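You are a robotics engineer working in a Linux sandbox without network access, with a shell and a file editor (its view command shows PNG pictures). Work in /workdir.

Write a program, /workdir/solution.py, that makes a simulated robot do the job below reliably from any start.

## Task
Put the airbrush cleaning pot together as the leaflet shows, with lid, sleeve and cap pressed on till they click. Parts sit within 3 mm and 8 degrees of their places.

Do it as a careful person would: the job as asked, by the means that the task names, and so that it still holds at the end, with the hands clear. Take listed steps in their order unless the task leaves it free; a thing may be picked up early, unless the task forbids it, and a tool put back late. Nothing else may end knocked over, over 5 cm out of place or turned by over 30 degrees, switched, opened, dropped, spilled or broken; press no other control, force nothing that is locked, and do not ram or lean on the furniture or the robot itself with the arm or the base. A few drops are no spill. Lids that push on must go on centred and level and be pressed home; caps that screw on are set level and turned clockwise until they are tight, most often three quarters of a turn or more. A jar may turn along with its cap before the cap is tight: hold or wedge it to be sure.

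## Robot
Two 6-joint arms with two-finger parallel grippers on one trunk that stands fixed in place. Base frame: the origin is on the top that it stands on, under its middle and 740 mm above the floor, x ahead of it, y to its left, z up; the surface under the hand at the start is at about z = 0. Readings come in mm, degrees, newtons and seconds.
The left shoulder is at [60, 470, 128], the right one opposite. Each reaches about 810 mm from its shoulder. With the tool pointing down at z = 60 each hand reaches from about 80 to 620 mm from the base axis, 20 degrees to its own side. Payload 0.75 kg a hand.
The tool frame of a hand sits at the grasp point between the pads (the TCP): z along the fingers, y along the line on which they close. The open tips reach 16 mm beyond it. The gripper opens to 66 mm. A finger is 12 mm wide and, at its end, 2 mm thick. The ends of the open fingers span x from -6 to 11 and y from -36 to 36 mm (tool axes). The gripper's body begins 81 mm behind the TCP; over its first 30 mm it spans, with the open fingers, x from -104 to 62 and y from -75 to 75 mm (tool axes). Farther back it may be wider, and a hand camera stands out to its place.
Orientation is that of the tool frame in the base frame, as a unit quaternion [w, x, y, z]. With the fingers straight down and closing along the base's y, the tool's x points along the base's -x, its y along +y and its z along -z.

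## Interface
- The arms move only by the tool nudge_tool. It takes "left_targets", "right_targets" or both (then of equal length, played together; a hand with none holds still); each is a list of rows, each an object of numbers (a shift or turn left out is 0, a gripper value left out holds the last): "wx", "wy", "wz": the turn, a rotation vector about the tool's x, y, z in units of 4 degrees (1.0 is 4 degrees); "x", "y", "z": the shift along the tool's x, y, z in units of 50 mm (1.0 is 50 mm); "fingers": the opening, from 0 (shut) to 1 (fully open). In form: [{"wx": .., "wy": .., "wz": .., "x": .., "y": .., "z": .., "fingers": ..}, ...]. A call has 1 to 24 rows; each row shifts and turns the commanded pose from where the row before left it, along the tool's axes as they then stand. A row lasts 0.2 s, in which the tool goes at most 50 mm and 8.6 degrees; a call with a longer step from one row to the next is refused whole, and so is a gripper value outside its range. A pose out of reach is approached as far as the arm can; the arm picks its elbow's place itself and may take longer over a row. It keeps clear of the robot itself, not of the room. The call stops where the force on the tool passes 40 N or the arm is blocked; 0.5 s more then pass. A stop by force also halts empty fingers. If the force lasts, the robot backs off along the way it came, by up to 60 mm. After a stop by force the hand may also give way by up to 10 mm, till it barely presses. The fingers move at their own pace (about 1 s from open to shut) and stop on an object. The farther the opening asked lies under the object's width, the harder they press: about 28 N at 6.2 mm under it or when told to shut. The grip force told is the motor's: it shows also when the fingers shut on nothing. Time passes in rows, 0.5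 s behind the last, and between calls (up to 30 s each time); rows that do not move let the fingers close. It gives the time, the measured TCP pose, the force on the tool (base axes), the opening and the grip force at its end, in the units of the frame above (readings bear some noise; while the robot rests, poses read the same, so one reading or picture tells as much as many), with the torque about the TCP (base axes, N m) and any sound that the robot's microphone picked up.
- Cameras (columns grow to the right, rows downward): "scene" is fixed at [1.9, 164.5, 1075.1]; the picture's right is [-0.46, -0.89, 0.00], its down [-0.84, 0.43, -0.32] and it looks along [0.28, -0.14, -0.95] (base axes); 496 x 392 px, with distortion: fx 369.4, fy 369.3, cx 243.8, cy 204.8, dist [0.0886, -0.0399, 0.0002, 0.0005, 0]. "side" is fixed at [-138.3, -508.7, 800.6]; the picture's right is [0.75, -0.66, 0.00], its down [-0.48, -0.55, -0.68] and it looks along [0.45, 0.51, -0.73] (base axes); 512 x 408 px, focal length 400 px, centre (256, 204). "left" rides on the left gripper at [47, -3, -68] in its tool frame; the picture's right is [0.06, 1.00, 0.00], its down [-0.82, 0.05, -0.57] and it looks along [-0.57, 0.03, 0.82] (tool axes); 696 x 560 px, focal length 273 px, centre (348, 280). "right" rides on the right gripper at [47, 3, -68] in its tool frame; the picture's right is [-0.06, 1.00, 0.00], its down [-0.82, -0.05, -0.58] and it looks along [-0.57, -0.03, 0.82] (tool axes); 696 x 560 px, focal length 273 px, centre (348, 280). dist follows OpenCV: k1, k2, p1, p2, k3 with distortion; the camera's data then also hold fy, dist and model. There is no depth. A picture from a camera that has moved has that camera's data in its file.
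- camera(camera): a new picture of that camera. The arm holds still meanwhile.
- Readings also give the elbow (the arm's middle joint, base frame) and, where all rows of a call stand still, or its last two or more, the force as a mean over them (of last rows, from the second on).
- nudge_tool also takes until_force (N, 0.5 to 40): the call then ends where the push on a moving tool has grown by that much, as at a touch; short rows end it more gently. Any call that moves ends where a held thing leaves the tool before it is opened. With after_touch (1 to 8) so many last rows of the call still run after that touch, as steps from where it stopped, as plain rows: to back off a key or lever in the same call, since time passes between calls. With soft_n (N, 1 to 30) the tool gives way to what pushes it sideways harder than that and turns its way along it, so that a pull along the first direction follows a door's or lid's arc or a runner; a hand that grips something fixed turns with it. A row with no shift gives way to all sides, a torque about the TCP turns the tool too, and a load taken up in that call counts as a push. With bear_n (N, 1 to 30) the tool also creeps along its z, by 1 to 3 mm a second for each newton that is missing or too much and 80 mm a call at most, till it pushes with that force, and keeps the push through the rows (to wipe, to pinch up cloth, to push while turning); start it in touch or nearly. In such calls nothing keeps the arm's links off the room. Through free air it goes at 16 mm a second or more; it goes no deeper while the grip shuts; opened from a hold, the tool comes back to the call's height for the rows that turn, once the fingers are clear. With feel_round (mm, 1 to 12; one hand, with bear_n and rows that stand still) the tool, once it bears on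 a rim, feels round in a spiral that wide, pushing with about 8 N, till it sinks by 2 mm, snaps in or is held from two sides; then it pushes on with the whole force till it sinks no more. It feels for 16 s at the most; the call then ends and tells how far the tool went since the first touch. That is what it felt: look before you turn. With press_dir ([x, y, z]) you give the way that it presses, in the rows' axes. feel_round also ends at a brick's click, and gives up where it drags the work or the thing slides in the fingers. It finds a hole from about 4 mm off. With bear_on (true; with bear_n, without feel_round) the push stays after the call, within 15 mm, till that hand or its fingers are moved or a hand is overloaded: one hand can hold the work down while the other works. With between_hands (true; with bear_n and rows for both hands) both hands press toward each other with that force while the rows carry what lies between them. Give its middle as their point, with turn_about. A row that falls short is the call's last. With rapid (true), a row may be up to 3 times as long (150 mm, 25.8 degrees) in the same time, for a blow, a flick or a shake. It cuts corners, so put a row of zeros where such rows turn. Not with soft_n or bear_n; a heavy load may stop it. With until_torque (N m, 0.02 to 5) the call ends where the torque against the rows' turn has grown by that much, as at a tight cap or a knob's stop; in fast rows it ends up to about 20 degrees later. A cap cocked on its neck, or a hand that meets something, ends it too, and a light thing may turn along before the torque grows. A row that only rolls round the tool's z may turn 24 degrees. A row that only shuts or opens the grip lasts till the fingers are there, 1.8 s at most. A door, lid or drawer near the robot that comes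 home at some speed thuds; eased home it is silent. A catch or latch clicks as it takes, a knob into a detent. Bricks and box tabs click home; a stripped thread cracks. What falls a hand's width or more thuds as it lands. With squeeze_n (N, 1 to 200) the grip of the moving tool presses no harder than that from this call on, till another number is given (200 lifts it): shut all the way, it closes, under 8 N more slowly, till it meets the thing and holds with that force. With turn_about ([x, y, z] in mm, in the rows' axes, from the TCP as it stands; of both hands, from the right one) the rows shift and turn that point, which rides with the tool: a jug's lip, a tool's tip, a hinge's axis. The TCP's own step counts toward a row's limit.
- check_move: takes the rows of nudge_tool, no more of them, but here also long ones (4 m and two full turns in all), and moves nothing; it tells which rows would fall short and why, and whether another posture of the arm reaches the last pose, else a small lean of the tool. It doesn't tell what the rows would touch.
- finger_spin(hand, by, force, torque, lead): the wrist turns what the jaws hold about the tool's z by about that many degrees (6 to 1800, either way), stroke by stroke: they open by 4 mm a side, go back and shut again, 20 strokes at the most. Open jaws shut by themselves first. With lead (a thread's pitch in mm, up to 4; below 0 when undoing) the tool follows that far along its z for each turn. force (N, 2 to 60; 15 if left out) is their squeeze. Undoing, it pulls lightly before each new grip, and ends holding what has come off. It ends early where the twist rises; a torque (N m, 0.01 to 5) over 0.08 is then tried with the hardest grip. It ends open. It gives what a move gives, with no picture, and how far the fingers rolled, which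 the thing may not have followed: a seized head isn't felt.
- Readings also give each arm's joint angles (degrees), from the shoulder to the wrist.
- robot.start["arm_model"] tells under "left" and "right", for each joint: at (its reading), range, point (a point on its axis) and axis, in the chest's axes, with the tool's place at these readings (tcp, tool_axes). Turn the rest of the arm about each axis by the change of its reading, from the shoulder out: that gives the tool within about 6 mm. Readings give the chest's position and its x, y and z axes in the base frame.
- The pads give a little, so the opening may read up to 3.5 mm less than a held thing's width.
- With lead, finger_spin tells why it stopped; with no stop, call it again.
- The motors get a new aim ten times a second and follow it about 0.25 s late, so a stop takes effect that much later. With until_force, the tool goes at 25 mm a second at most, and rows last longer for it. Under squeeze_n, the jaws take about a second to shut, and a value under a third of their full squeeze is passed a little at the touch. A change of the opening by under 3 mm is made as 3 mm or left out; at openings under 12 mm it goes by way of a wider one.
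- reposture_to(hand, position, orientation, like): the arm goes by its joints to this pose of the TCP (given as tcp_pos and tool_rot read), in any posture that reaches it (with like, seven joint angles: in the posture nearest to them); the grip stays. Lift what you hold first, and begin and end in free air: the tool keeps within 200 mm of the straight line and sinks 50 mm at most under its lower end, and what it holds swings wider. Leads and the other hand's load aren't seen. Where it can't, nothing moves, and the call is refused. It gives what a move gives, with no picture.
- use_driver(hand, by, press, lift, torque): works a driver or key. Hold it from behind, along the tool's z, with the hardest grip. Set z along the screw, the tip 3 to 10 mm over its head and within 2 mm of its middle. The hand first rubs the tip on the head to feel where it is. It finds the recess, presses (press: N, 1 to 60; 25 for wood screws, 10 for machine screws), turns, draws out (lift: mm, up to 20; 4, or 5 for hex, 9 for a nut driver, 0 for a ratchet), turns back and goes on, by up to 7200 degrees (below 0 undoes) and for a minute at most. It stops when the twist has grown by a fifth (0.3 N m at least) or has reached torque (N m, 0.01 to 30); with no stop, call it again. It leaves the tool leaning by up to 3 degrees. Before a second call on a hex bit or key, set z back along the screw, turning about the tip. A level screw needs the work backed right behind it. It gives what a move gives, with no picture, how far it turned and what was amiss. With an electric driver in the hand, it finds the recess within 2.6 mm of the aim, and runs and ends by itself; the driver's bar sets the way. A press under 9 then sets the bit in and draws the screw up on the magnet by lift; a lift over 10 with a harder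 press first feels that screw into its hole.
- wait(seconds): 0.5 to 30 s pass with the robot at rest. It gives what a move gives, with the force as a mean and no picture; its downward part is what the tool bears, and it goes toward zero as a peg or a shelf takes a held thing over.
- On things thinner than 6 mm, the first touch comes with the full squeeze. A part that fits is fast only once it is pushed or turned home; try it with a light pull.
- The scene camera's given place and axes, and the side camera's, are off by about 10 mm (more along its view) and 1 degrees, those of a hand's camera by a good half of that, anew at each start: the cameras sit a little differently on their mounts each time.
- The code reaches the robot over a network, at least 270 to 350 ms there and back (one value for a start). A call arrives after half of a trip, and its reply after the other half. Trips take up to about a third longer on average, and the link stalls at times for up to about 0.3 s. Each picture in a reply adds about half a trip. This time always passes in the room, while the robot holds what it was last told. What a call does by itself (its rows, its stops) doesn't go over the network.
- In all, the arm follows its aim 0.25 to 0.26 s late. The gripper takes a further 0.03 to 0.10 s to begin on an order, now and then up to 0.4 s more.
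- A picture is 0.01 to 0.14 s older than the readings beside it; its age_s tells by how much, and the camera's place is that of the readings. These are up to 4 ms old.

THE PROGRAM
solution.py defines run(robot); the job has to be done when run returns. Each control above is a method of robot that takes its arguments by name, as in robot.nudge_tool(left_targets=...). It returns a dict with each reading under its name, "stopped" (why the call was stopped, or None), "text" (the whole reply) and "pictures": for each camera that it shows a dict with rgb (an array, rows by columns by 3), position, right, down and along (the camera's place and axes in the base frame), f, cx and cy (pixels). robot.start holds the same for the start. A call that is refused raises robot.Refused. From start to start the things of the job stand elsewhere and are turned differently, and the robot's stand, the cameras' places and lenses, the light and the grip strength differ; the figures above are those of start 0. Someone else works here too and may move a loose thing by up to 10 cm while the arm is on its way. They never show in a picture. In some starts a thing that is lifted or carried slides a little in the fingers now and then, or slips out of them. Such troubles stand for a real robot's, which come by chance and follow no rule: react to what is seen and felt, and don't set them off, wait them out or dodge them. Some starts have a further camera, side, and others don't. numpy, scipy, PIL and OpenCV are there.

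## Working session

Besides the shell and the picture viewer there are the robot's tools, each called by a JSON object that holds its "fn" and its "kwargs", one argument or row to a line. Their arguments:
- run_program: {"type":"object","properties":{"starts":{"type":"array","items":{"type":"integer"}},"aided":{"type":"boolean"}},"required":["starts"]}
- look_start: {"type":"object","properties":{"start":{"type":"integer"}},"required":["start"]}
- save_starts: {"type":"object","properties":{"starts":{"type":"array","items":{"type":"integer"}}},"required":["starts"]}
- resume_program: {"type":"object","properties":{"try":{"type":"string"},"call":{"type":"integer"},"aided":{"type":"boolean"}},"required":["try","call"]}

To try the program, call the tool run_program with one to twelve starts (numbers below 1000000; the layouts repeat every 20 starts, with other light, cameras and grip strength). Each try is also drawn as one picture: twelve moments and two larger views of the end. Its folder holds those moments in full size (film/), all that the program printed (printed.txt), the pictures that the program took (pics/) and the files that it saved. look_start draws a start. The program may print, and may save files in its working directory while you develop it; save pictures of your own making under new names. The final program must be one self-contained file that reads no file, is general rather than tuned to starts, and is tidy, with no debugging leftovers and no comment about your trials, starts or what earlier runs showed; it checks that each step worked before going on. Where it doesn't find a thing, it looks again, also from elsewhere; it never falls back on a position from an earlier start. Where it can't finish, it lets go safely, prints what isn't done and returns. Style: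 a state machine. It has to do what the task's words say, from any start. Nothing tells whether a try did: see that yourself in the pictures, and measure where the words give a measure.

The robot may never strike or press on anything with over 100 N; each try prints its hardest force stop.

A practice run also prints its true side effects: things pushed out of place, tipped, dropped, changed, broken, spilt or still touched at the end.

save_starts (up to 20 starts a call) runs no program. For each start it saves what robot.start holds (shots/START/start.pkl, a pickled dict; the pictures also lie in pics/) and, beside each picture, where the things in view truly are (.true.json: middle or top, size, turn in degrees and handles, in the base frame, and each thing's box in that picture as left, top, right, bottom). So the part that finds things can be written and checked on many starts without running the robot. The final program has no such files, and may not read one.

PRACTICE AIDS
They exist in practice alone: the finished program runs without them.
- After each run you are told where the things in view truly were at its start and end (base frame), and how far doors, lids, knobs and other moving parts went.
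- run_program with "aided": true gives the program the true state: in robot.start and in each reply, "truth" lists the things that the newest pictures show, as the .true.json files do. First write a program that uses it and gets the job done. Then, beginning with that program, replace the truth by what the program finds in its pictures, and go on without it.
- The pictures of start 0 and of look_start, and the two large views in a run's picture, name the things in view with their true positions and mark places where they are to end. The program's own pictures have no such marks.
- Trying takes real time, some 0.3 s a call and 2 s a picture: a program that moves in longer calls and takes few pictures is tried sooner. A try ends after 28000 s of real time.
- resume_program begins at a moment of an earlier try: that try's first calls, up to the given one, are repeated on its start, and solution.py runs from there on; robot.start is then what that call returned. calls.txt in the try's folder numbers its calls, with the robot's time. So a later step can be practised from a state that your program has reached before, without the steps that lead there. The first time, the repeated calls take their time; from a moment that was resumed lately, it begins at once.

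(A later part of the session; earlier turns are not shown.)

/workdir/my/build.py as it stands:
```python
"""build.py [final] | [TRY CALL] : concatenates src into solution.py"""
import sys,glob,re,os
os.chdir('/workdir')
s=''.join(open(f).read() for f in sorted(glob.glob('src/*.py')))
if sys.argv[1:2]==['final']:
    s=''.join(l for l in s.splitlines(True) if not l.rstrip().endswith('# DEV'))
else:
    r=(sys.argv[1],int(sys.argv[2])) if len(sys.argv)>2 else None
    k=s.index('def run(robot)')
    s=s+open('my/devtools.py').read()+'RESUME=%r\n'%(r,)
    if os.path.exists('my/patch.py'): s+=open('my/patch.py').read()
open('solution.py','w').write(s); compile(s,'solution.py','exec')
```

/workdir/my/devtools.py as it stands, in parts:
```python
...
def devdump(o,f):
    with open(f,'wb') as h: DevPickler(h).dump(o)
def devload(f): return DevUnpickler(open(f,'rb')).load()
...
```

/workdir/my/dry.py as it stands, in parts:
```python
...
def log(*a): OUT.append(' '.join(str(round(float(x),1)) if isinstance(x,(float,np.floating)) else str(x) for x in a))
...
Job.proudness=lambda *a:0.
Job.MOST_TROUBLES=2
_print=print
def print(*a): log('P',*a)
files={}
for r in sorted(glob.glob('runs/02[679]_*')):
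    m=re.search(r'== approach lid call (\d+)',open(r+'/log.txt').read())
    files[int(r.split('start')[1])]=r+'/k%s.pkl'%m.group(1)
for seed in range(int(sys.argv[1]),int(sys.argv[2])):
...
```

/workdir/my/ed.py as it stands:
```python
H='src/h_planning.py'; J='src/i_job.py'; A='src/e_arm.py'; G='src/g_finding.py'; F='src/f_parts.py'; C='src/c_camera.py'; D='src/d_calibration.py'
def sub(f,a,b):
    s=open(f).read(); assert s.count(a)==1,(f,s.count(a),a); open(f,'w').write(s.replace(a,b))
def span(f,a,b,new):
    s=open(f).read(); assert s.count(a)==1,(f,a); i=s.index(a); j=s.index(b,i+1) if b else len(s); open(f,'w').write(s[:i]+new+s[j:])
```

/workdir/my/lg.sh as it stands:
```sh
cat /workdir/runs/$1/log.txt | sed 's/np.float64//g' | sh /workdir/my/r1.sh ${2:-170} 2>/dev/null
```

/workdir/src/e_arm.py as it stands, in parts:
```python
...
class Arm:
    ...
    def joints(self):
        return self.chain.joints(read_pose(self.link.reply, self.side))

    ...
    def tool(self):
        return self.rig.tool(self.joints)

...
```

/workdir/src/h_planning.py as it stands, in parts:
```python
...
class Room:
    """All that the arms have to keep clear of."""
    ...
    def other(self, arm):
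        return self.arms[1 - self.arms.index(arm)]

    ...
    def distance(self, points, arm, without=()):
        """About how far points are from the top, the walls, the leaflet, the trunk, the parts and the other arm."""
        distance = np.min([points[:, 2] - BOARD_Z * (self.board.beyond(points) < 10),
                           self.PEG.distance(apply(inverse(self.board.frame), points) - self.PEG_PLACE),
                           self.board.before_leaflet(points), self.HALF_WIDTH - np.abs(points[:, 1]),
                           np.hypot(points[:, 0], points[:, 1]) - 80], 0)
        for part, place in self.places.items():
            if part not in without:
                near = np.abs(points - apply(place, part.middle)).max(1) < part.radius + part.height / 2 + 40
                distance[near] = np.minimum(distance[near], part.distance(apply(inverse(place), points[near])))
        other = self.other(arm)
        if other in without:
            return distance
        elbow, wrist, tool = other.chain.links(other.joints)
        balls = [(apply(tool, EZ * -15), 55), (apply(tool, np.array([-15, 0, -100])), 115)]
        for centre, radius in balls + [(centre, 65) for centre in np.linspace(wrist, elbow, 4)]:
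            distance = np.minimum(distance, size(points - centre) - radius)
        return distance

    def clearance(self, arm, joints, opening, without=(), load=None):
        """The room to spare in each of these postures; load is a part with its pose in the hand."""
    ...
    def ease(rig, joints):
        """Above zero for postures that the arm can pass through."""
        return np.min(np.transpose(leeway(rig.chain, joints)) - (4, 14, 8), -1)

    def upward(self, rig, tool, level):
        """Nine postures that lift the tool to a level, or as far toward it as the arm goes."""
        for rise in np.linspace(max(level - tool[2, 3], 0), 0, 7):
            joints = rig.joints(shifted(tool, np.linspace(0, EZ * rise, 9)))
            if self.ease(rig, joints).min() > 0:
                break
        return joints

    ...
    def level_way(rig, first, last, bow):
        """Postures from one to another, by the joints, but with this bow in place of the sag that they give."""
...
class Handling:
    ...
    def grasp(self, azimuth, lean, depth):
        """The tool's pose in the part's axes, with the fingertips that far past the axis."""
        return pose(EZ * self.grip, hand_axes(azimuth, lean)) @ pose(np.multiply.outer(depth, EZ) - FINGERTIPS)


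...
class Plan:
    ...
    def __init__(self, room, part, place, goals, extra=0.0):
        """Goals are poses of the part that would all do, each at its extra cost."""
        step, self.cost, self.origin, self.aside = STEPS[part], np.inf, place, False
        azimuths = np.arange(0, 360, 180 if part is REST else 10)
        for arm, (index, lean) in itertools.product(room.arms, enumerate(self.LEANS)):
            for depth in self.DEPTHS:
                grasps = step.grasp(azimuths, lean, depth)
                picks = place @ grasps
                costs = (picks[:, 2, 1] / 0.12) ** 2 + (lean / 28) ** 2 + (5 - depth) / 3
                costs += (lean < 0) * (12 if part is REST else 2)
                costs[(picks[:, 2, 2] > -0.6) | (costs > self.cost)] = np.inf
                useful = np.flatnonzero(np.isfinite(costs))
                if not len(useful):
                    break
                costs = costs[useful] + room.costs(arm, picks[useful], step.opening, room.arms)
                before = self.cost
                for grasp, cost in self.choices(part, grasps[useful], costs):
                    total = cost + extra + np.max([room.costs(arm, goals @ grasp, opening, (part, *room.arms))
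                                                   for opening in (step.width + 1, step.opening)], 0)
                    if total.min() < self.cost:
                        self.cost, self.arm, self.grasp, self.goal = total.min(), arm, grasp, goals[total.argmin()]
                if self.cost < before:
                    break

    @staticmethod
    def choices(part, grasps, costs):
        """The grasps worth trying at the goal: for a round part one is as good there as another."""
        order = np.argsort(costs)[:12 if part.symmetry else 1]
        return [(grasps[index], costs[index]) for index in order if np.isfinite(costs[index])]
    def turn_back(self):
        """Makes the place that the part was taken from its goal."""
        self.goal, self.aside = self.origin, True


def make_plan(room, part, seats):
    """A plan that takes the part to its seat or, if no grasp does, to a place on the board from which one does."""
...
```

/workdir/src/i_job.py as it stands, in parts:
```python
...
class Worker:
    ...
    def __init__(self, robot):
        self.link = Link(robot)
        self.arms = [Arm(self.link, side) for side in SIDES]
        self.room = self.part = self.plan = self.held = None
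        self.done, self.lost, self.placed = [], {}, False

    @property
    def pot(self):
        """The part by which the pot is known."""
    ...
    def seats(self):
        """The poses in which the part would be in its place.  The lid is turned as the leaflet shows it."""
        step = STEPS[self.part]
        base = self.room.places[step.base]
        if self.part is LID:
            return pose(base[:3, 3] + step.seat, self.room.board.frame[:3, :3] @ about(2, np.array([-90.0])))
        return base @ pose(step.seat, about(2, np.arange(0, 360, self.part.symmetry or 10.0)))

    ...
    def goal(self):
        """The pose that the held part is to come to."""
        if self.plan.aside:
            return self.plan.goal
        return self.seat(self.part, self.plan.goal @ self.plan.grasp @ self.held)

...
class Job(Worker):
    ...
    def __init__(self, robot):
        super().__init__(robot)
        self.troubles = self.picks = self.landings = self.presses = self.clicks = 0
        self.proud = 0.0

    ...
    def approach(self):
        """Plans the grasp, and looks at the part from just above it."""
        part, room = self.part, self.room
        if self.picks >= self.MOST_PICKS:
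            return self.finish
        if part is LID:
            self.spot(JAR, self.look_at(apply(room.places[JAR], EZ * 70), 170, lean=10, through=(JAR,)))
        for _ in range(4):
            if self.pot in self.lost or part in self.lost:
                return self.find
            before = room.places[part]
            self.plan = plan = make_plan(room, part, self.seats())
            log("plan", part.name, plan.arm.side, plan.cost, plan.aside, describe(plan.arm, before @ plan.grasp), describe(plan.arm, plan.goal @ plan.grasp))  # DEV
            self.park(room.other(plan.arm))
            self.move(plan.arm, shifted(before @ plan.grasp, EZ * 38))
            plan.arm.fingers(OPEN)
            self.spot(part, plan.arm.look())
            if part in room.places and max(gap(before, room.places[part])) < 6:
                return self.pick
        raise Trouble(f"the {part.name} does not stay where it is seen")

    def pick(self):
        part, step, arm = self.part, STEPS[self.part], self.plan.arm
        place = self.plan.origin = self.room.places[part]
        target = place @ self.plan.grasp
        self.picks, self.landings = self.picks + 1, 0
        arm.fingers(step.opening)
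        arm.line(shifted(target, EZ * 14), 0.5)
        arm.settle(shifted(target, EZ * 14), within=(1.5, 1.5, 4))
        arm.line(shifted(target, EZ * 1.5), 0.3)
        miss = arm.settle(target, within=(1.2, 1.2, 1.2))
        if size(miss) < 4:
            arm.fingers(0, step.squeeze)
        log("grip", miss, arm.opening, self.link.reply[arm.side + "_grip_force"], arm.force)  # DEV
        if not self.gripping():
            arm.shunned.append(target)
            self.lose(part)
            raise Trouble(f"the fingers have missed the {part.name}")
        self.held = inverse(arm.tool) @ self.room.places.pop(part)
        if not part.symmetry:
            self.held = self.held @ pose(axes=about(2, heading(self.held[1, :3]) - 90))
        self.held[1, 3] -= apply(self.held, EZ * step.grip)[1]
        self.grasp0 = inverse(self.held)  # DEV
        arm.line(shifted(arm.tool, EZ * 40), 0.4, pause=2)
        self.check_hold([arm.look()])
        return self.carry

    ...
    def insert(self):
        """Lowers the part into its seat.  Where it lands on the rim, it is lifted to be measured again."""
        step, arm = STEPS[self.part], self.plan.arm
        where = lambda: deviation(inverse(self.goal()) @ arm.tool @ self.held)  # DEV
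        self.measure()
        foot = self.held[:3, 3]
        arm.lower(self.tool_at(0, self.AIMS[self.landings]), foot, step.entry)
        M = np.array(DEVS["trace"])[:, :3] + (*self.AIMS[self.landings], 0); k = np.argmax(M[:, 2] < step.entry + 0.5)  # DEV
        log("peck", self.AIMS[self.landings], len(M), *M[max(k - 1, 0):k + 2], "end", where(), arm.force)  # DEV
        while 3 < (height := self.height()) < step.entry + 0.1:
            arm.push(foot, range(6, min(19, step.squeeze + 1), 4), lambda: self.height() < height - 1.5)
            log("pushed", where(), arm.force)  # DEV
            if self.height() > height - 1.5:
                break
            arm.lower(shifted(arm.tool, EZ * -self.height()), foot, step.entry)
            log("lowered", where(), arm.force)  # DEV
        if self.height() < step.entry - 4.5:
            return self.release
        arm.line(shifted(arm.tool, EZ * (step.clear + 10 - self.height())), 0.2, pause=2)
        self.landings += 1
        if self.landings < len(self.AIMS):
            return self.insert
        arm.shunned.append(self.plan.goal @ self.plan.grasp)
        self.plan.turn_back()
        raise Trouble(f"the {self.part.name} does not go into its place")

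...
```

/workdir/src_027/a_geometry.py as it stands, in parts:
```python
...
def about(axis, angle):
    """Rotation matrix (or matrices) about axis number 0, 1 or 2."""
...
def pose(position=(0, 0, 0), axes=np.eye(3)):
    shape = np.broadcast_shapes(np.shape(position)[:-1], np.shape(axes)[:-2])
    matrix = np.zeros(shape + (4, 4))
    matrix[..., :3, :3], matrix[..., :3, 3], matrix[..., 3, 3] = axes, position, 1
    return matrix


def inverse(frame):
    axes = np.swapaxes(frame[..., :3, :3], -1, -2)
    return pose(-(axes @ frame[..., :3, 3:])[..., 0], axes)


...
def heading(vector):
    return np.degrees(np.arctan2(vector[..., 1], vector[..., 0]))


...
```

```bash
cd /workdir; python - <<'E'
exec(open('my/ed.py').read())
sub(H,'''                if self.cost < before:
                    break

''','''                if self.cost < before:
                    break
        if np.isfinite(self.cost) and not part.symmetry:
            spin = pose(axes=about(2, heading(self.grasp[:3, 1]) - 90))
            self.origin, self.goal, self.grasp = place @ spin, self.goal @ spin, inverse(spin) @ self.grasp

''')
sub(H,'''        """Goals are poses of the part that would all do, each at its extra cost."""
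''','''        """Goals are poses of the part that would all do, each at its extra cost.

        A round part's axes are spun so that the fingers close along its y.
        """
''')
sub(J,'''            before = room.places[part]
            self.plan = plan = make_plan(room, part, self.seats())
''','''            self.plan = plan = make_plan(room, part, self.seats())
            before = room.places[part] = plan.origin
''')
sub(J,'''        if not part.symmetry:
            self.held = self.held @ pose(axes=about(2, heading(self.held[1, :3]) - 90))
''','')
sub('my/dry.py','''Job.MOST_TROUBLES=2
''','''Job.MOST_TROUBLES=2
_route=Room.route
def route(room,arm,target,load=None):
    try: return _route(room,arm,target,load)
    except Trouble: devdump((room,arm,target,load),'my/fail.pkl'); log('ODD route',JOB.state); raise
Room.route=route
''')
E
cat > my/w5.py <<'E'
exec(open('my/lv.py').read())
room,arm,target,load=devload('my/fail.pkl'); rig=arm.rig; start=arm.tool
print(start[:3,3],target[:3,3],arm.joints,rig.joints(target),'other',room.other(arm).tool[:3,3])
for p,q in room.places.items(): print(p.name,q[:3,3])
for bow, rise in itertools.product(np.array([(0,0,0),(50,0,0),(100,0,0),(0,0,100)]), (-np.inf, 0, 80)):
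    level = max(start[2, 3], target[2, 3]) + rise
    up, down = (room.upward(rig, end, level) for end in (start, target))
    across = room.level_way(rig, up[-1], down[-1],bow)
    r,c,s=(room.clearance(arm, leg, arm.opening, load=load) for leg in (up, across, down))
    print(bow,rise,r[::2].round(),c[::4].round(),s[::2].round(),room.ease(rig,across).min().round())
E
python my/dry.py 45 46 | head -3; python my/w5.py; python my/dry.py 59 60 drop | head -3; python my/w5.py
```

```text
45 8s ['felt 249,-99 y24 t0', 'rest 162,214 y-151 t90'] lid:r2.4 sleeve:r0.7 rest:l7.1
       finish ODD route carry
       finish TROUBLE Trouble('the left arm has no free way') 
[160.85 213.52  98.66] [ 354.55 -145.99  182.59] [-90.31   0.83 122.99  33.22  78.63  51.48] [-57.16  40.9   52.28 -36.78  45.16  54.03] other [ 260. -410.  260.]
jar [ 355.37 -189.32   11.72]
felt [248.63 -99.25  12.  ]
cap [320.19  19.28  11.83]
lid [ 354.87 -189.06   91.71]
sleeve [ 354.84 -220.55   96.82]
[0 0 0] -inf [20. 20. 20. 20. 20.] [ 20.  -6. -27. -36. -43. -45. -29.  -6.  19.  29.  45.  64.  75.  54.  32.  27.  18.  20.] [20. 20. 20. 20. 20.] 25.0
[0 0 0] 0 [20. 20. 20. 20. 20.] [ 20.  -4. -24. -35. -40. -45. -36. -17.   6.  30.  42.  59.  80.  61.  40.  30.  22.  20.] [20. 20. 20. 20. 20.] 25.0
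[0 0 0] 80 [20. 20. 20. 20. 20.] [ 20.  -4. -24. -33. -39. -41. -29.  -8.  17.  38.  52.  70.  90. 112. 104.  83.  61.  39.] [20. 27. 31. 35. 39.] 6.0
[50  0  0] -inf [20. 20. 20. 20. 20.] [ 20.  -1. -12. -15. -18.  -9.   9.  32.  56.  69.  82.  71.  53.  40.  28.  19.  17.  19.  20.  20.] [20. 20. 20. 20. 20.] 25.0
[50  0  0] 0 [20. 20. 20. 20. 20.] [ 20.   1. -11. -13. -15. -11.   3.  23.  45.  68.  80.  93.  61.  47.  36.  30.  29.  27.  24.  20.] [20. 20. 20. 20. 20.] 25.0
[50  0  0] 80 [20. 20. 20. 20. 20.] [ 20.   0. -10. -11. -13.  -2.  17.  40.  65.  84.  98. 113. 108.  94.  82.  70.  59.  49.  39.] [20. 27. 31. 35. 39.] 0.0
[100   0   0] -inf [20. 20. 20. 20. 20.] [20.  4.  1.  2.  8. 27. 52. 78. 85. 91. 79. 63. 48. 36. 27. 19. 22. 24. 24. 23. 20.] [20. 20. 20. 20. 20.] 23.0
[100   0   0] 0 [20. 20. 20. 20. 20.] [ 20.   5.   2.   5.   9.  24.  45.  70.  94. 106.  91.  77.  65.  48.  38.  38.  35.  31.  28.  26.  20.] [20. 20. 20. 20. 20.] 22.0
[100   0   0] 80 [20. 20. 20. 20. 20.] [ 20.   5.   3.   7.  12.  29.  52.  78. 104. 113.  96.  82.  69.  59.  53.  49.  45.  41.  38.  38.  39.] [20. 27. 31. 35. 39.] -14.0
[  0   0 100] -inf [20. 20. 20. 20. 20.] [ 20.  -8. -30. -40. -48. -52. -41. -23.  -3.  17.  31.  46.  62.  79.  96. 113. 107.  79.  61.  41.  20.] [20. 20. 20. 20. 20.] 25.0
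[  0   0 100] 0 [20. 20. 20. 20. 20.] [ 20.  -6. -27. -39. -45. -51. -47. -32. -13.   6.  25.  44.  59.  75.  91. 108. 113.  92.  68.  44.  20.] [20. 20. 20. 20. 20.] 22.0
[  0   0 100] 80 [20. 20. 20. 20. 20.] [ 20.  -6. -27. -38. -45. -49. -39. -20.   1.  17.  31.  46.  63.  82.  97. 114. 119. 103.  80.  59.  39.] [20. 27. 31. 35. 39.] -14.0
59 14s ['rest 235,290 y82 t90', 'cap 236,1 y170 t90'] lid:r3.9 sleeve:r5.0 rest:l6.8 felt:r2.0 cap:r12.4
       finish ODD route carry
       finish TROUBLE Trouble('the right arm has no free way') 
[229.77   3.95 111.24] [ 327.9  -200.43  170.32] [ 76.01  38.82  55.11 -13.99  92.08 -91.27] [  15.15    7.22  126.13   82.62   76.06 -128.22] other [260. 410. 260.]
jar [ 326.71 -190.79   11.6 ]
lid [ 326.26 -190.62   91.6 ]
sleeve [ 326.47 -222.11   96.67]
rest [ 325.93 -158.59  105.53]
felt [ 326.18 -190.59  105.6 ]
[0 0 0] -inf [6. 6. 6. 6. 6.] [ 6. 22. 39. 51. 39. 32. 23. 19. 11.  4. -6. -8. -5. -6. -4. -8. -4. -5. -8. -7.  1.] [1. 1. 1. 1. 1.] 27.0
[0 0 0] 0 [6. 6. 6. 6. 6.] [ 6. 24. 42. 60. 74. 60. 46. 31. 18.  8.  6. -1. -3. -4. -8. -8. -5. -6. -8. -8.  1.] [1. 1. 1. 1. 1.] 18.0
[0 0 0] 80 [6. 6. 6. 6. 6.] [ 6. 24. 43. 62. 79. 81. 69. 56. 44. 39. 35. 25. 17. 12.  9.  9. 11. 17. 25. 29. 29.] [ 1.  1.  8. 25. 29.] 6.0
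[50  0  0] -inf [6. 6. 6. 6. 6.] [  6.  28.  51.  58.  47.  35.  23.  11.   3.  -1. -15. -27. -35. -41. -43. -43. -40. -34. -25. -14.  -7. -10.   1.] [1. 1. 1. 1. 1.] 27.0
[50  0  0] 0 [6. 6. 6. 6. 6.] [  6.  29.  53.  77.  87.  68.  51.  36.  18.  -1. -16. -29. -38. -45. -48. -49. -46. -40. -31. -19.  -6. -11.   1.] [1. 1. 1. 1. 1.] 18.0
[50  0  0] 80 [6. 6. 6. 6. 6.] [  6.  31.  57.  82.  86.  68.  50.  35.  23.   7.  -8. -19. -27. -31. -33. -30. -25. -16.  -4.  11.  21.  29.] [ 1.  1.  8. 25. 29.] 5.0
[100   0   0] -inf [6. 6. 6. 6. 6.] [  6.  34.  63.  63.  53.  35.  14.  -6. -22. -41. -57. -70. -80. -86. -88. -87. -83. -75. -64. -49. -33. -13.  -9.   1.] [1. 1. 1. 1. 1.] 27.0
[100   0   0] 0 [6. 6. 6. 6. 6.] [  6.  35.  65.  87.  61.  36.  13.  -8. -26. -41. -57. -72. -83. -90. -93. -93. -89. -81. -70. -55. -37. -16.  -8.   1.] [1. 1. 1. 1. 1.] 11.0
[100   0   0] 80 [6. 6. 6. 6. 6.] [  6.  37.  68.  87.  59.  35.  13.  -8. -27. -44. -53. -58. -66. -73. -77. -76. -72. -64. -52. -38. -20.   0.  14.  29.] [ 1.  1.  8. 25. 29.] -14.0
[  0   0 100] -inf [6. 6. 6. 6. 6.] [ 6. 21. 37. 53. 69. 83. 79. 75. 71. 67. 55. 50. 42. 33. 25. 19. 15. 12. 11.  7.  2. -5. -7.  1.] [1. 1. 1. 1. 1.] 27.0
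[  0   0 100] 0 [6. 6. 6. 6. 6.] [ 6. 23. 40. 57. 74. 90. 96. 86. 77. 69. 62. 51. 40. 30. 21. 14.  9.  6.  5.  6.  5. -4. -8.  1.] [1. 1. 1. 1. 1.] 11.0
[  0   0 100] 80 [6. 6. 6. 6. 6.] [ 6. 25. 46. 61. 77. 93. 96. 85. 74. 67. 63. 59. 55. 46. 38. 31. 26. 23. 22. 23. 26. 31. 31. 29.] [ 1.  1.  8. 25. 29.] -14.0Traceback (most recent call last):
  File "/workdir/my/dry.py", line 62, in <module>
    if l.startswith(('ODD','TROUBLE','P not')): _print('      ',job.state,l[:900],flush=True)
                                                ~~~~~~^^^^^^^^^^^^^^^^^^^^^^^^^^^^^^^^^^^^^^^
BrokenPipeError: [Errno 32] Broken pipe
Exception ignored on flushing sys.stdout:
BrokenPipeError: [Errno 32] Broken pipe
```

```bash
cd /workdir; python - <<'E'
exec(open('my/ed.py').read())
sub(H,'np.hypot(points[:, 0], points[:, 1]) - 80]','np.hypot(points[:, 0], points[:, 1]) - 55]')
sub(H,'''        """Makes the place that the part was taken from its goal."""
''','''        """Gives the goal up, and makes the place that the part was taken from its goal."""
        self.arm.shunned.append(self.goal @ self.grasp)
''')
sub(J,'''        arm.shunned.append(self.plan.goal @ self.plan.grasp)
''','')
sub(J,'self.troubles = self.picks = self.landings','self.troubles = self.picks = self.setbacks = self.landings')
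sub(J,'self.picks, self.landings = self.picks + 1, 0','self.picks, self.setbacks, self.landings = self.picks + 1, 0, 0')
sub(J,'''            self.held = None
        for arm in self.arms:''','''            self.held = None
        self.setbacks += 1
        if self.held is not None and self.setbacks == 3:
            self.plan.turn_back()
        for arm in self.arms:''')
E
python my/build.py; python my/dry.py 45 46; python my/dry.py 46 47 drop; cat > my/sm.py <<'E'
"""sm.py RUNNO : one line for each try"""
import sys,glob,re
for r in sorted(glob.glob('/workdir/runs/%s_*'%sys.argv[1]),key=lambda r:int(r.split('start')[1])):
    L=open(r+'/log.txt').read().replace('np.float64','').splitlines()
    c=lambda s:''.join('%s%d '%(p[0],n) for p in ('lid','sleeve','rest','felt','cap') if (n:=sum(l.startswith('== %s %s'%(s,p)) for l in L))>(0 if s=='press' and p in('rest','felt') else 1))
    T=[l for l in L if 'TRUTH' in l]; z=[float(x) for x in re.findall(r', (-?[\d.]+)\] y',T[-1])] if T else []
    print(r.split('/')[-1],'OK ' if len(z)==5 and max(abs(a-b) for a,b in zip(z,(49,54,85,59,61)))<=1 else 'BAD %s'%z,'ins',c('insert'),'| pick',c('pick'),'| press',c('press'),'| check',c('check') if False else '', 'JAM'*any('JAM' in l for l in L))
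    for l in L:
        if l.startswith('TROUBLE') or l.startswith('      call') and not l.endswith("None ['heard: snap']"): print('     ',l.strip()[:200])
E
python my/sm.py 029 | head -20
```

```text
45 8s ['felt 249,-99 y24 t0', 'rest 162,214 y-151 t90'] lid:r2.4 sleeve:r0.7 rest:l7.1 felt:r1.3 cap:r0.8
46 12s ['cap 282,-76 y156 t0', 'sleeve 350,-270 y110 t180'] lid:l4.6 sleeve:r34.7* sleeve:l5.3 rest:l6.1 felt:r1.8 cap:r1.2
029_start4 OK  ins  | pick s2  | press  | check  
029_start11 OK  ins  | pick l2  | press  | check  
      call 53 {} stopped in row 5 (left hand): the held thing left the tool; the commanded pose is now the measured one []
      TROUBLE Trouble('the left arm was stopped: stopped in row 5 (left hand): the held thing left the tool; the commanded pose is now the measured one')
029_start15 OK  ins l6  | pick l2  | press  | check  
      call 61 {} stopped in row 6 (left hand): the held thing left the tool; the commanded pose is now the measured one []
      TROUBLE Trouble('the left arm was stopped: stopped in row 6 (left hand): the held thing left the tool; the commanded pose is now the measured one')
029_start16 OK  ins l2  | pick  | press  | check  
029_start17 OK  ins c3  | pick  | press  | check  
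029_start18 OK  ins s2  | pick  | press  | check  
029_start19 OK  ins  | pick  | press  | check  
      TROUBLE Trouble('the left arm has no free way')
      TROUBLE Trouble('the left arm has no free way')
      TROUBLE Trouble('the left arm has no free way')
      TROUBLE Trouble('the left arm has no free way')
      TROUBLE Trouble('the left arm has no free way')
      TROUBLE Trouble('the left arm has no free way')
      TROUBLE Trouble('the left arm has no free way')
      TROUBLE Trouble('the left arm has no free way')
      TROUBLE Trouble('the left arm has no free way')
```

{"fn": "run_program", "kwargs": {
  "starts": [20,21,22,23,24,25,26,27,28,29,30,31],
  "aided": true
}}

```text
start 20: the program ran to its end; ended at 683 s after 470 calls; force stops 0; side effects: none; picture: runs/030_start20/film.png
truly, at the start (base frame, mm): glass jar middle [288.0, -20.0, 57.0], turned 87.0 degrees; forked rest middle [217.0, 244.0, 18.0], turned -170.0 degrees; felt filter middle [325.0, -105.0, 22.0], turned -39.0 degrees; pot lid middle [184.0, 134.0, 26.0], turned -130.0 degrees; rubber inlet sleeve middle [185.0, -306.0, 21.0], turned 143.0 degrees; filter cap middle [193.0, 10.0, 24.0], turned 47.0 degrees; display stand box middle [322.0, 674.0, 8.0], turned -92.0 degrees
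truly, at the end (base frame, mm): glass jar middle [288.0, -20.0, 57.0], turned 89.0 degrees; forked rest middle [291.0, 12.0, 142.0], turned -96.0 degrees; felt filter middle [288.0, -20.0, 116.0], turned -44.0 degrees; pot lid middle [288.0, -20.0, 106.0], turned -95.0 degrees; rubber inlet sleeve middle [286.0, -51.0, 111.0], turned -145.0 degrees; filter cap middle [288.0, -20.0, 118.0], turned 91.0 degrees; display stand box middle [322.0, 674.0, 8.0], turned -92.0 degrees
the lid is in its place
the sleeve is in its place
the rest is in its place
the felt is in its place
the cap is in its place
the pot is put together

start 21: the program ran to its end; ended at 804 s after 548 calls; force stops 0; side effects: none; picture: runs/030_start21/film.png
truly, at the start (base frame, mm): glass jar middle [296.0, 39.0, 57.0], turned 96.0 degrees; forked rest middle [314.0, 278.0, 18.0], turned -163.0 degrees; felt filter middle [295.0, -64.0, 22.0], turned -163.0 degrees; pot lid middle [330.0, 167.0, 26.0], turned -90.0 degrees; rubber inlet sleeve middle [284.0, -222.0, 21.0], turned -74.0 degrees; filter cap middle [426.0, 76.0, 24.0], turned -41.0 degrees; work board middle [361.0, 18.0, 12.0], turned -90.0 degrees; cleaning pot leaflet middle [631.0, -25.0, 133.0], turned -92.0 degrees
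truly, at the end (base frame, mm): glass jar middle [341.0, 7.0, 57.0], turned 94.0 degrees; forked rest middle [342.0, 39.0, 142.0], turned -91.0 degrees; felt filter middle [342.0, 7.0, 116.0], turned -165.0 degrees; pot lid middle [341.0, 7.0, 106.0], turned -91.0 degrees; rubber inlet sleeve middle [341.0, -24.0, 111.0], turned -141.0 degrees; filter cap middle [341.0, 7.0, 118.0], turned -32.0 degrees; display stand box middle [422.0, 674.0, 8.0], turned -92.0 degrees
the lid is in its place
the sleeve is in its place
the rest is in its place
the felt is in its place
the cap is in its place
the pot is put together

start 22: the program ran to its end; ended at 775 s after 505 calls; force stops 0; side effects: none; picture: runs/030_start22/film.png
truly, at the start (base frame, mm): glass jar middle [334.0, 11.0, 57.0], turned -103.0 degrees; forked rest middle [207.0, 259.0, 18.0], turned -165.0 degrees; felt filter middle [348.0, -105.0, 22.0], turned -105.0 degrees; pot lid middle [210.0, 160.0, 26.0], turned -79.0 degrees; rubber inlet sleeve middle [170.0, -99.0, 21.0], turned -180.0 degrees; filter cap middle [307.0, 110.0, 24.0], turned 36.0 degrees; work board middle [254.0, -2.0, 12.0], turned -90.0 degrees; cleaning pot leaflet middle [521.0, 3.0, 133.0], turned -92.0 degrees
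truly, at the end (base frame, mm): glass jar middle [334.0, 13.0, 57.0], turned -100.0 degrees; forked rest middle [332.0, 45.0, 142.0], turned -86.0 degrees; felt filter middle [334.0, 13.0, 116.0], turned -101.0 degrees; pot lid middle [334.0, 13.0, 106.0], turned -87.0 degrees; rubber inlet sleeve middle [336.0, -18.0, 111.0], turned -180.0 degrees; filter cap middle [334.0, 13.0, 118.0], turned 76.0 degrees; display stand box middle [322.0, 674.0, 8.0], turned -92.0 degrees
carry: the left arm was stopped: stopped in row 7 (left hand): the held thing left the tool; the commanded pose is now the measured one
the lid is in its place
the sleeve is in its place
the rest is in its place
the felt is in its place
the cap is in its place
the pot is put together

start 23: the program ran to its end; ended at 750 s after 478 calls; force stops 0; side effects: none; picture: runs/030_start23/film.png
truly, at the start (base frame, mm): glass jar middle [348.0, 13.0, 57.0], turned 26.0 degrees; forked rest middle [203.0, 286.0, 18.0], turned -164.0 degrees; felt filter middle [235.0, 170.0, 22.0], turned 29.0 degrees; pot lid middle [208.0, 78.0, 26.0], turned 76.0 degrees; rubber inlet sleeve middle [220.0, -265.0, 21.0], turned -89.0 degrees; filter cap middle [325.0, -162.0, 24.0], turned -45.0 degrees; cleaning pot leaflet middle [528.0, -12.0, 133.0], turned -90.0 degrees; work board middle [255.0, 27.0, 12.0], turned -88.0 degrees
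truly, at the end (base frame, mm): glass jar middle [350.0, 15.0, 57.0], turned 29.0 degrees; forked rest middle [346.0, 47.0, 142.0], turned -82.0 degrees; felt filter middle [350.0, 15.0, 116.0], turned 25.0 degrees; pot lid middle [350.0, 15.0, 106.0], turned -82.0 degrees; rubber inlet sleeve middle [355.0, -16.0, 111.0], turned -177.0 degrees; filter cap middle [350.0, 15.0, 118.0], turned -66.0 degrees
the lid is in its place
the sleeve is in its place
the rest is in its place
the felt is in its place
the cap is in its place
the pot is put together

start 24: the program ran to its end; ended at 736 s after 467 calls; force stops 0; side effects: none; picture: runs/030_start24/film.png
truly, at the start (base frame, mm): glass jar middle [250.0, -8.0, 57.0], turned -129.0 degrees; forked rest middle [200.0, 289.0, 18.0], turned -164.0 degrees; felt filter middle [303.0, -166.0, 22.0], turned 126.0 degrees; pot lid middle [214.0, 155.0, 26.0], turned 15.0 degrees; rubber inlet sleeve middle [175.0, -136.0, 21.0], turned 155.0 degrees; filter cap middle [348.0, -108.0, 24.0], turned 179.0 degrees; work board middle [251.0, 29.0, 12.0], turned -89.0 degrees; cleaning pot leaflet middle [529.0, -22.0, 133.0], turned -90.0 degrees
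truly, at the end (base frame, mm): glass jar middle [251.0, -8.0, 57.0], turned -126.0 degrees; forked rest middle [250.0, 24.0, 142.0], turned -86.0 degrees; felt filter middle [252.0, -8.0, 116.0], turned 169.0 degrees; pot lid middle [251.0, -8.0, 106.0], turned -87.0 degrees; rubber inlet sleeve middle [253.0, -40.0, 111.0], turned -138.0 degrees; filter cap middle [251.0, -8.0, 118.0], turned -147.0 degrees; display stand box middle [322.0, 674.0, 8.0], turned -92.0 degrees
the lid is in its place
the sleeve is in its place
the rest is in its place
the felt is in its place
the cap is in its place
the pot is put together

start 25: the program ran to its end; ended at 669 s after 447 calls; force stops 0; side effects: none; picture: runs/030_start25/film.png
truly, at the start (base frame, mm): glass jar middle [356.0, -186.0, 57.0], turned 126.0 degrees; forked rest middle [208.0, 249.0, 18.0], turned -167.0 degrees; felt filter middle [334.0, -91.0, 22.0], turned -41.0 degrees; pot lid middle [189.0, 107.0, 26.0], turned -86.0 degrees; rubber inlet sleeve middle [183.0, -142.0, 26.0], turned -90.0 degrees; filter cap middle [320.0, 22.0, 24.0], turned -59.0 degrees; display stand box middle [322.0, 674.0, 8.0], turned -92.0 degrees; cleaning pot leaflet middle [528.0, -12.0, 133.0], turned -90.0 degrees; work board middle [253.0, -12.0, 12.0], turned -90.0 degrees
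truly, at the end (base frame, mm): glass jar middle [354.0, -195.0, 57.0], turned 126.0 degrees; forked rest middle [354.0, -163.0, 142.0], turned -90.0 degrees; felt filter middle [354.0, -195.0, 116.0], turned -92.0 degrees; pot lid middle [354.0, -195.0, 106.0], turned -90.0 degrees; rubber inlet sleeve middle [354.0, -226.0, 111.0], turned -100.0 degrees; filter cap middle [354.0, -195.0, 118.0], turned -34.0 degrees; display stand box middle [322.0, 674.0, 8.0], turned -92.0 degrees
the lid is in its place
the sleeve is in its place
the rest is in its place
the felt is in its place
the cap is in its place
the pot is put together

start 26: the program ran to its end; ended at 761 s after 511 calls; force stops 0; side effects: none; picture: runs/030_start26/film.png
truly, at the start (base frame, mm): glass jar middle [298.0, -22.0, 57.0], turned -155.0 degrees; forked rest middle [271.0, 270.0, 18.0], turned -161.0 degrees; felt filter middle [451.0, -158.0, 22.0], turned -161.0 degrees; pot lid middle [323.0, 140.0, 26.0], turned 31.0 degrees; rubber inlet sleeve middle [286.0, -305.0, 21.0], turned -164.0 degrees; filter cap middle [292.0, -146.0, 24.0], turned 55.0 degrees; work board middle [330.0, 12.0, 12.0], turned -87.0 degrees; cleaning pot leaflet middle [627.0, 28.0, 133.0], turned -89.0 degrees
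truly, at the end (base frame, mm): glass jar middle [297.0, -22.0, 57.0], turned -154.0 degrees; forked rest middle [295.0, 10.0, 142.0], turned -87.0 degrees; felt filter middle [297.0, -22.0, 116.0], turned 134.0 degrees; pot lid middle [297.0, -22.0, 106.0], turned -87.0 degrees; rubber inlet sleeve middle [299.0, -53.0, 111.0], turned -146.0 degrees; filter cap middle [297.0, -22.0, 118.0], turned 58.0 degrees
the lid is in its place
the sleeve is in its place
the rest is in its place
the felt is in its place
the cap is in its place
the pot is put together

start 27: the program ran to its end; ended at 794 s after 525 calls; force stops 0; side effects: none; picture: runs/030_start27/film.png
truly, at the start (base frame, mm): glass jar middle [191.0, -48.0, 57.0], turned 97.0 degrees; forked rest middle [177.0, 288.0, 18.0], turned -162.0 degrees; felt filter middle [344.0, -75.0, 22.0], turned 126.0 degrees; pot lid middle [291.0, 184.0, 26.0], turned -39.0 degrees; rubber inlet sleeve middle [183.0, -206.0, 21.0], turned -111.0 degrees; filter cap middle [326.0, 14.0, 24.0], turned 18.0 degrees; work board middle [237.0, 30.0, 12.0], turned -87.0 degrees; cleaning pot leaflet middle [517.0, 24.0, 133.0], turned -91.0 degrees
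truly, at the end (base frame, mm): glass jar middle [267.0, -80.0, 57.0], turned 95.0 degrees; forked rest middle [266.0, -48.0, 142.0], turned -86.0 degrees; felt filter middle [268.0, -80.0, 116.0], turned 8.0 degrees; pot lid middle [267.0, -80.0, 106.0], turned -88.0 degrees; rubber inlet sleeve middle [269.0, -111.0, 111.0], turned -137.0 degrees; filter cap middle [267.0, -80.0, 118.0], turned 1.0 degrees; display stand box middle [322.0, 674.0, 8.0], turned -92.0 degrees
the lid is in its place
the sleeve is in its place
the rest is in its place
the felt is in its place
the cap is in its place
the pot is put together

start 28: the program ran to its end; ended at 652 s after 442 calls; force stops 0; side effects: none; picture: runs/030_start28/film.png
truly, at the start (base frame, mm): glass jar middle [326.0, 1.0, 57.0], turned -137.0 degrees; forked rest middle [310.0, 300.0, 18.0], turned -167.0 degrees; felt filter middle [359.0, -158.0, 22.0], turned -179.0 degrees; pot lid middle [409.0, 170.0, 26.0], turned -112.0 degrees; rubber inlet sleeve middle [305.0, -250.0, 21.0], turned 21.0 degrees; filter cap middle [305.0, -163.0, 24.0], turned -58.0 degrees; display stand box middle [422.0, 674.0, 8.0], turned -92.0 degrees; cleaning pot leaflet middle [615.0, -62.0, 133.0], turned -90.0 degrees
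truly, at the end (base frame, mm): glass jar middle [326.0, 3.0, 57.0], turned -137.0 degrees; forked rest middle [329.0, 35.0, 142.0], turned -97.0 degrees; felt filter middle [326.0, 2.0, 116.0], turned -178.0 degrees; pot lid middle [326.0, 3.0, 106.0], turned -97.0 degrees; rubber inlet sleeve middle [322.0, -28.0, 111.0], turned -163.0 degrees; filter cap middle [326.0, 3.0, 118.0], turned -32.0 degrees; display stand box middle [422.0, 674.0, 8.0], turned -92.0 degrees
the lid is in its place
the sleeve is in its place
the rest is in its place
the felt is in its place
the cap is in its place
the pot is put together

start 29: the program ran to its end; ended at 697 s after 434 calls; force stops 0; side effects: none; picture: runs/030_start29/film.png
truly, at the start (base frame, mm): glass jar middle [294.0, -72.0, 57.0], turned 5.0 degrees; forked rest middle [211.0, 247.0, 18.0], turned -167.0 degrees; felt filter middle [208.0, 43.0, 22.0], turned -48.0 degrees; pot lid middle [273.0, 142.0, 26.0], turned 129.0 degrees; rubber inlet sleeve middle [327.0, -237.0, 21.0], turned -29.0 degrees; filter cap middle [198.0, -182.0, 24.0], turned 40.0 degrees; cleaning pot leaflet middle [523.0, 57.0, 133.0], turned -92.0 degrees; work board middle [251.0, -14.0, 12.0], turned -91.0 degrees
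truly, at the end (base frame, mm): glass jar middle [294.0, -70.0, 57.0], turned 6.0 degrees; forked rest middle [298.0, -38.0, 142.0], turned -97.0 degrees; felt filter middle [295.0, -69.0, 116.0], turned -35.0 degrees; pot lid middle [294.0, -70.0, 106.0], turned -96.0 degrees; rubber inlet sleeve middle [291.0, -101.0, 111.0], turned -172.0 degrees; filter cap middle [294.0, -70.0, 118.0], turned 69.0 degrees
the lid is in its place
the sleeve is in its place
the rest is in its place
the felt is in its place
the cap is in its place
the pot is put together

start 30: the program ran to its end; ended at 634 s after 412 calls; force stops 0; side effects: none; picture: runs/030_start30/film.png
truly, at the start (base frame, mm): glass jar middle [361.0, -18.0, 57.0], turned 101.0 degrees; forked rest middle [302.0, 271.0, 18.0], turned -164.0 degrees; felt filter middle [402.0, 72.0, 22.0], turned -23.0 degrees; pot lid middle [318.0, 160.0, 26.0], turned -89.0 degrees; rubber inlet sleeve middle [282.0, -120.0, 26.0], turned -89.0 degrees; filter cap middle [371.0, -126.0, 24.0], turned 159.0 degrees; work board middle [351.0, 11.0, 12.0], turned -89.0 degrees; cleaning pot leaflet middle [633.0, -12.0, 133.0], turned -90.0 degrees
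truly, at the end (base frame, mm): glass jar middle [358.0, -12.0, 57.0], turned 103.0 degrees; forked rest middle [356.0, 19.0, 142.0], turned -86.0 degrees; felt filter middle [358.0, -13.0, 116.0], turned -44.0 degrees; pot lid middle [358.0, -12.0, 106.0], turned -86.0 degrees; rubber inlet sleeve middle [361.0, -44.0, 111.0], turned -83.0 degrees; filter cap middle [358.0, -12.0, 118.0], turned 172.0 degrees
the lid is in its place
the sleeve is in its place
the rest is in its place
the felt is in its place
the cap is in its place
the pot is put together

start 31: the program ran to its end; ended at 1496 s after 1026 calls; force stops 2, the hardest at 41 N; side effects: none; picture: runs/030_start31/film.png
truly, at the start (base frame, mm): glass jar middle [211.0, 4.0, 57.0], turned -23.0 degrees; forked rest middle [220.0, 294.0, 18.0], turned -164.0 degrees; felt filter middle [369.0, -69.0, 22.0], turned -13.0 degrees; pot lid middle [255.0, 181.0, 26.0], turned -105.0 degrees; rubber inlet sleeve middle [265.0, -234.0, 21.0], turned -168.0 degrees; filter cap middle [205.0, -147.0, 24.0], turned 38.0 degrees; cleaning pot leaflet middle [528.0, -12.0, 133.0], turned -90.0 degrees; work board middle [264.0, 34.0, 12.0], turned -90.0 degrees
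truly, at the end (base frame, mm): glass jar middle [210.0, -2.0, 57.0], turned -32.0 degrees; forked rest middle [194.0, -30.0, 142.0], turned -120.0 degrees; felt filter middle [211.0, -1.0, 116.0], turned -78.0 degrees; pot lid middle [210.0, -2.0, 106.0], turned 60.0 degrees; rubber inlet sleeve middle [226.0, 25.0, 111.0], turned -59.0 degrees; filter cap middle [210.0, -2.0, 118.0], turned 48.0 degrees
press: the left arm was stopped: stopped in row 4 (left hand): the force on the tool passed its limit at 40 N (the readings are from after the stop); the commanded pose is now the measured one
the lid is in its place
insert: the right arm was stopped: stopped in row 1 (right hand): the force on the tool passed its limit at 41 N (the readings are from after the stop); the commanded pose is now the measured one
carry: the pot is not where it was
insert: the sleeve does not go into its place
the sleeve is in its place
the rest is in its place
the felt is in its place
the cap is in its place
the pot is put together
```

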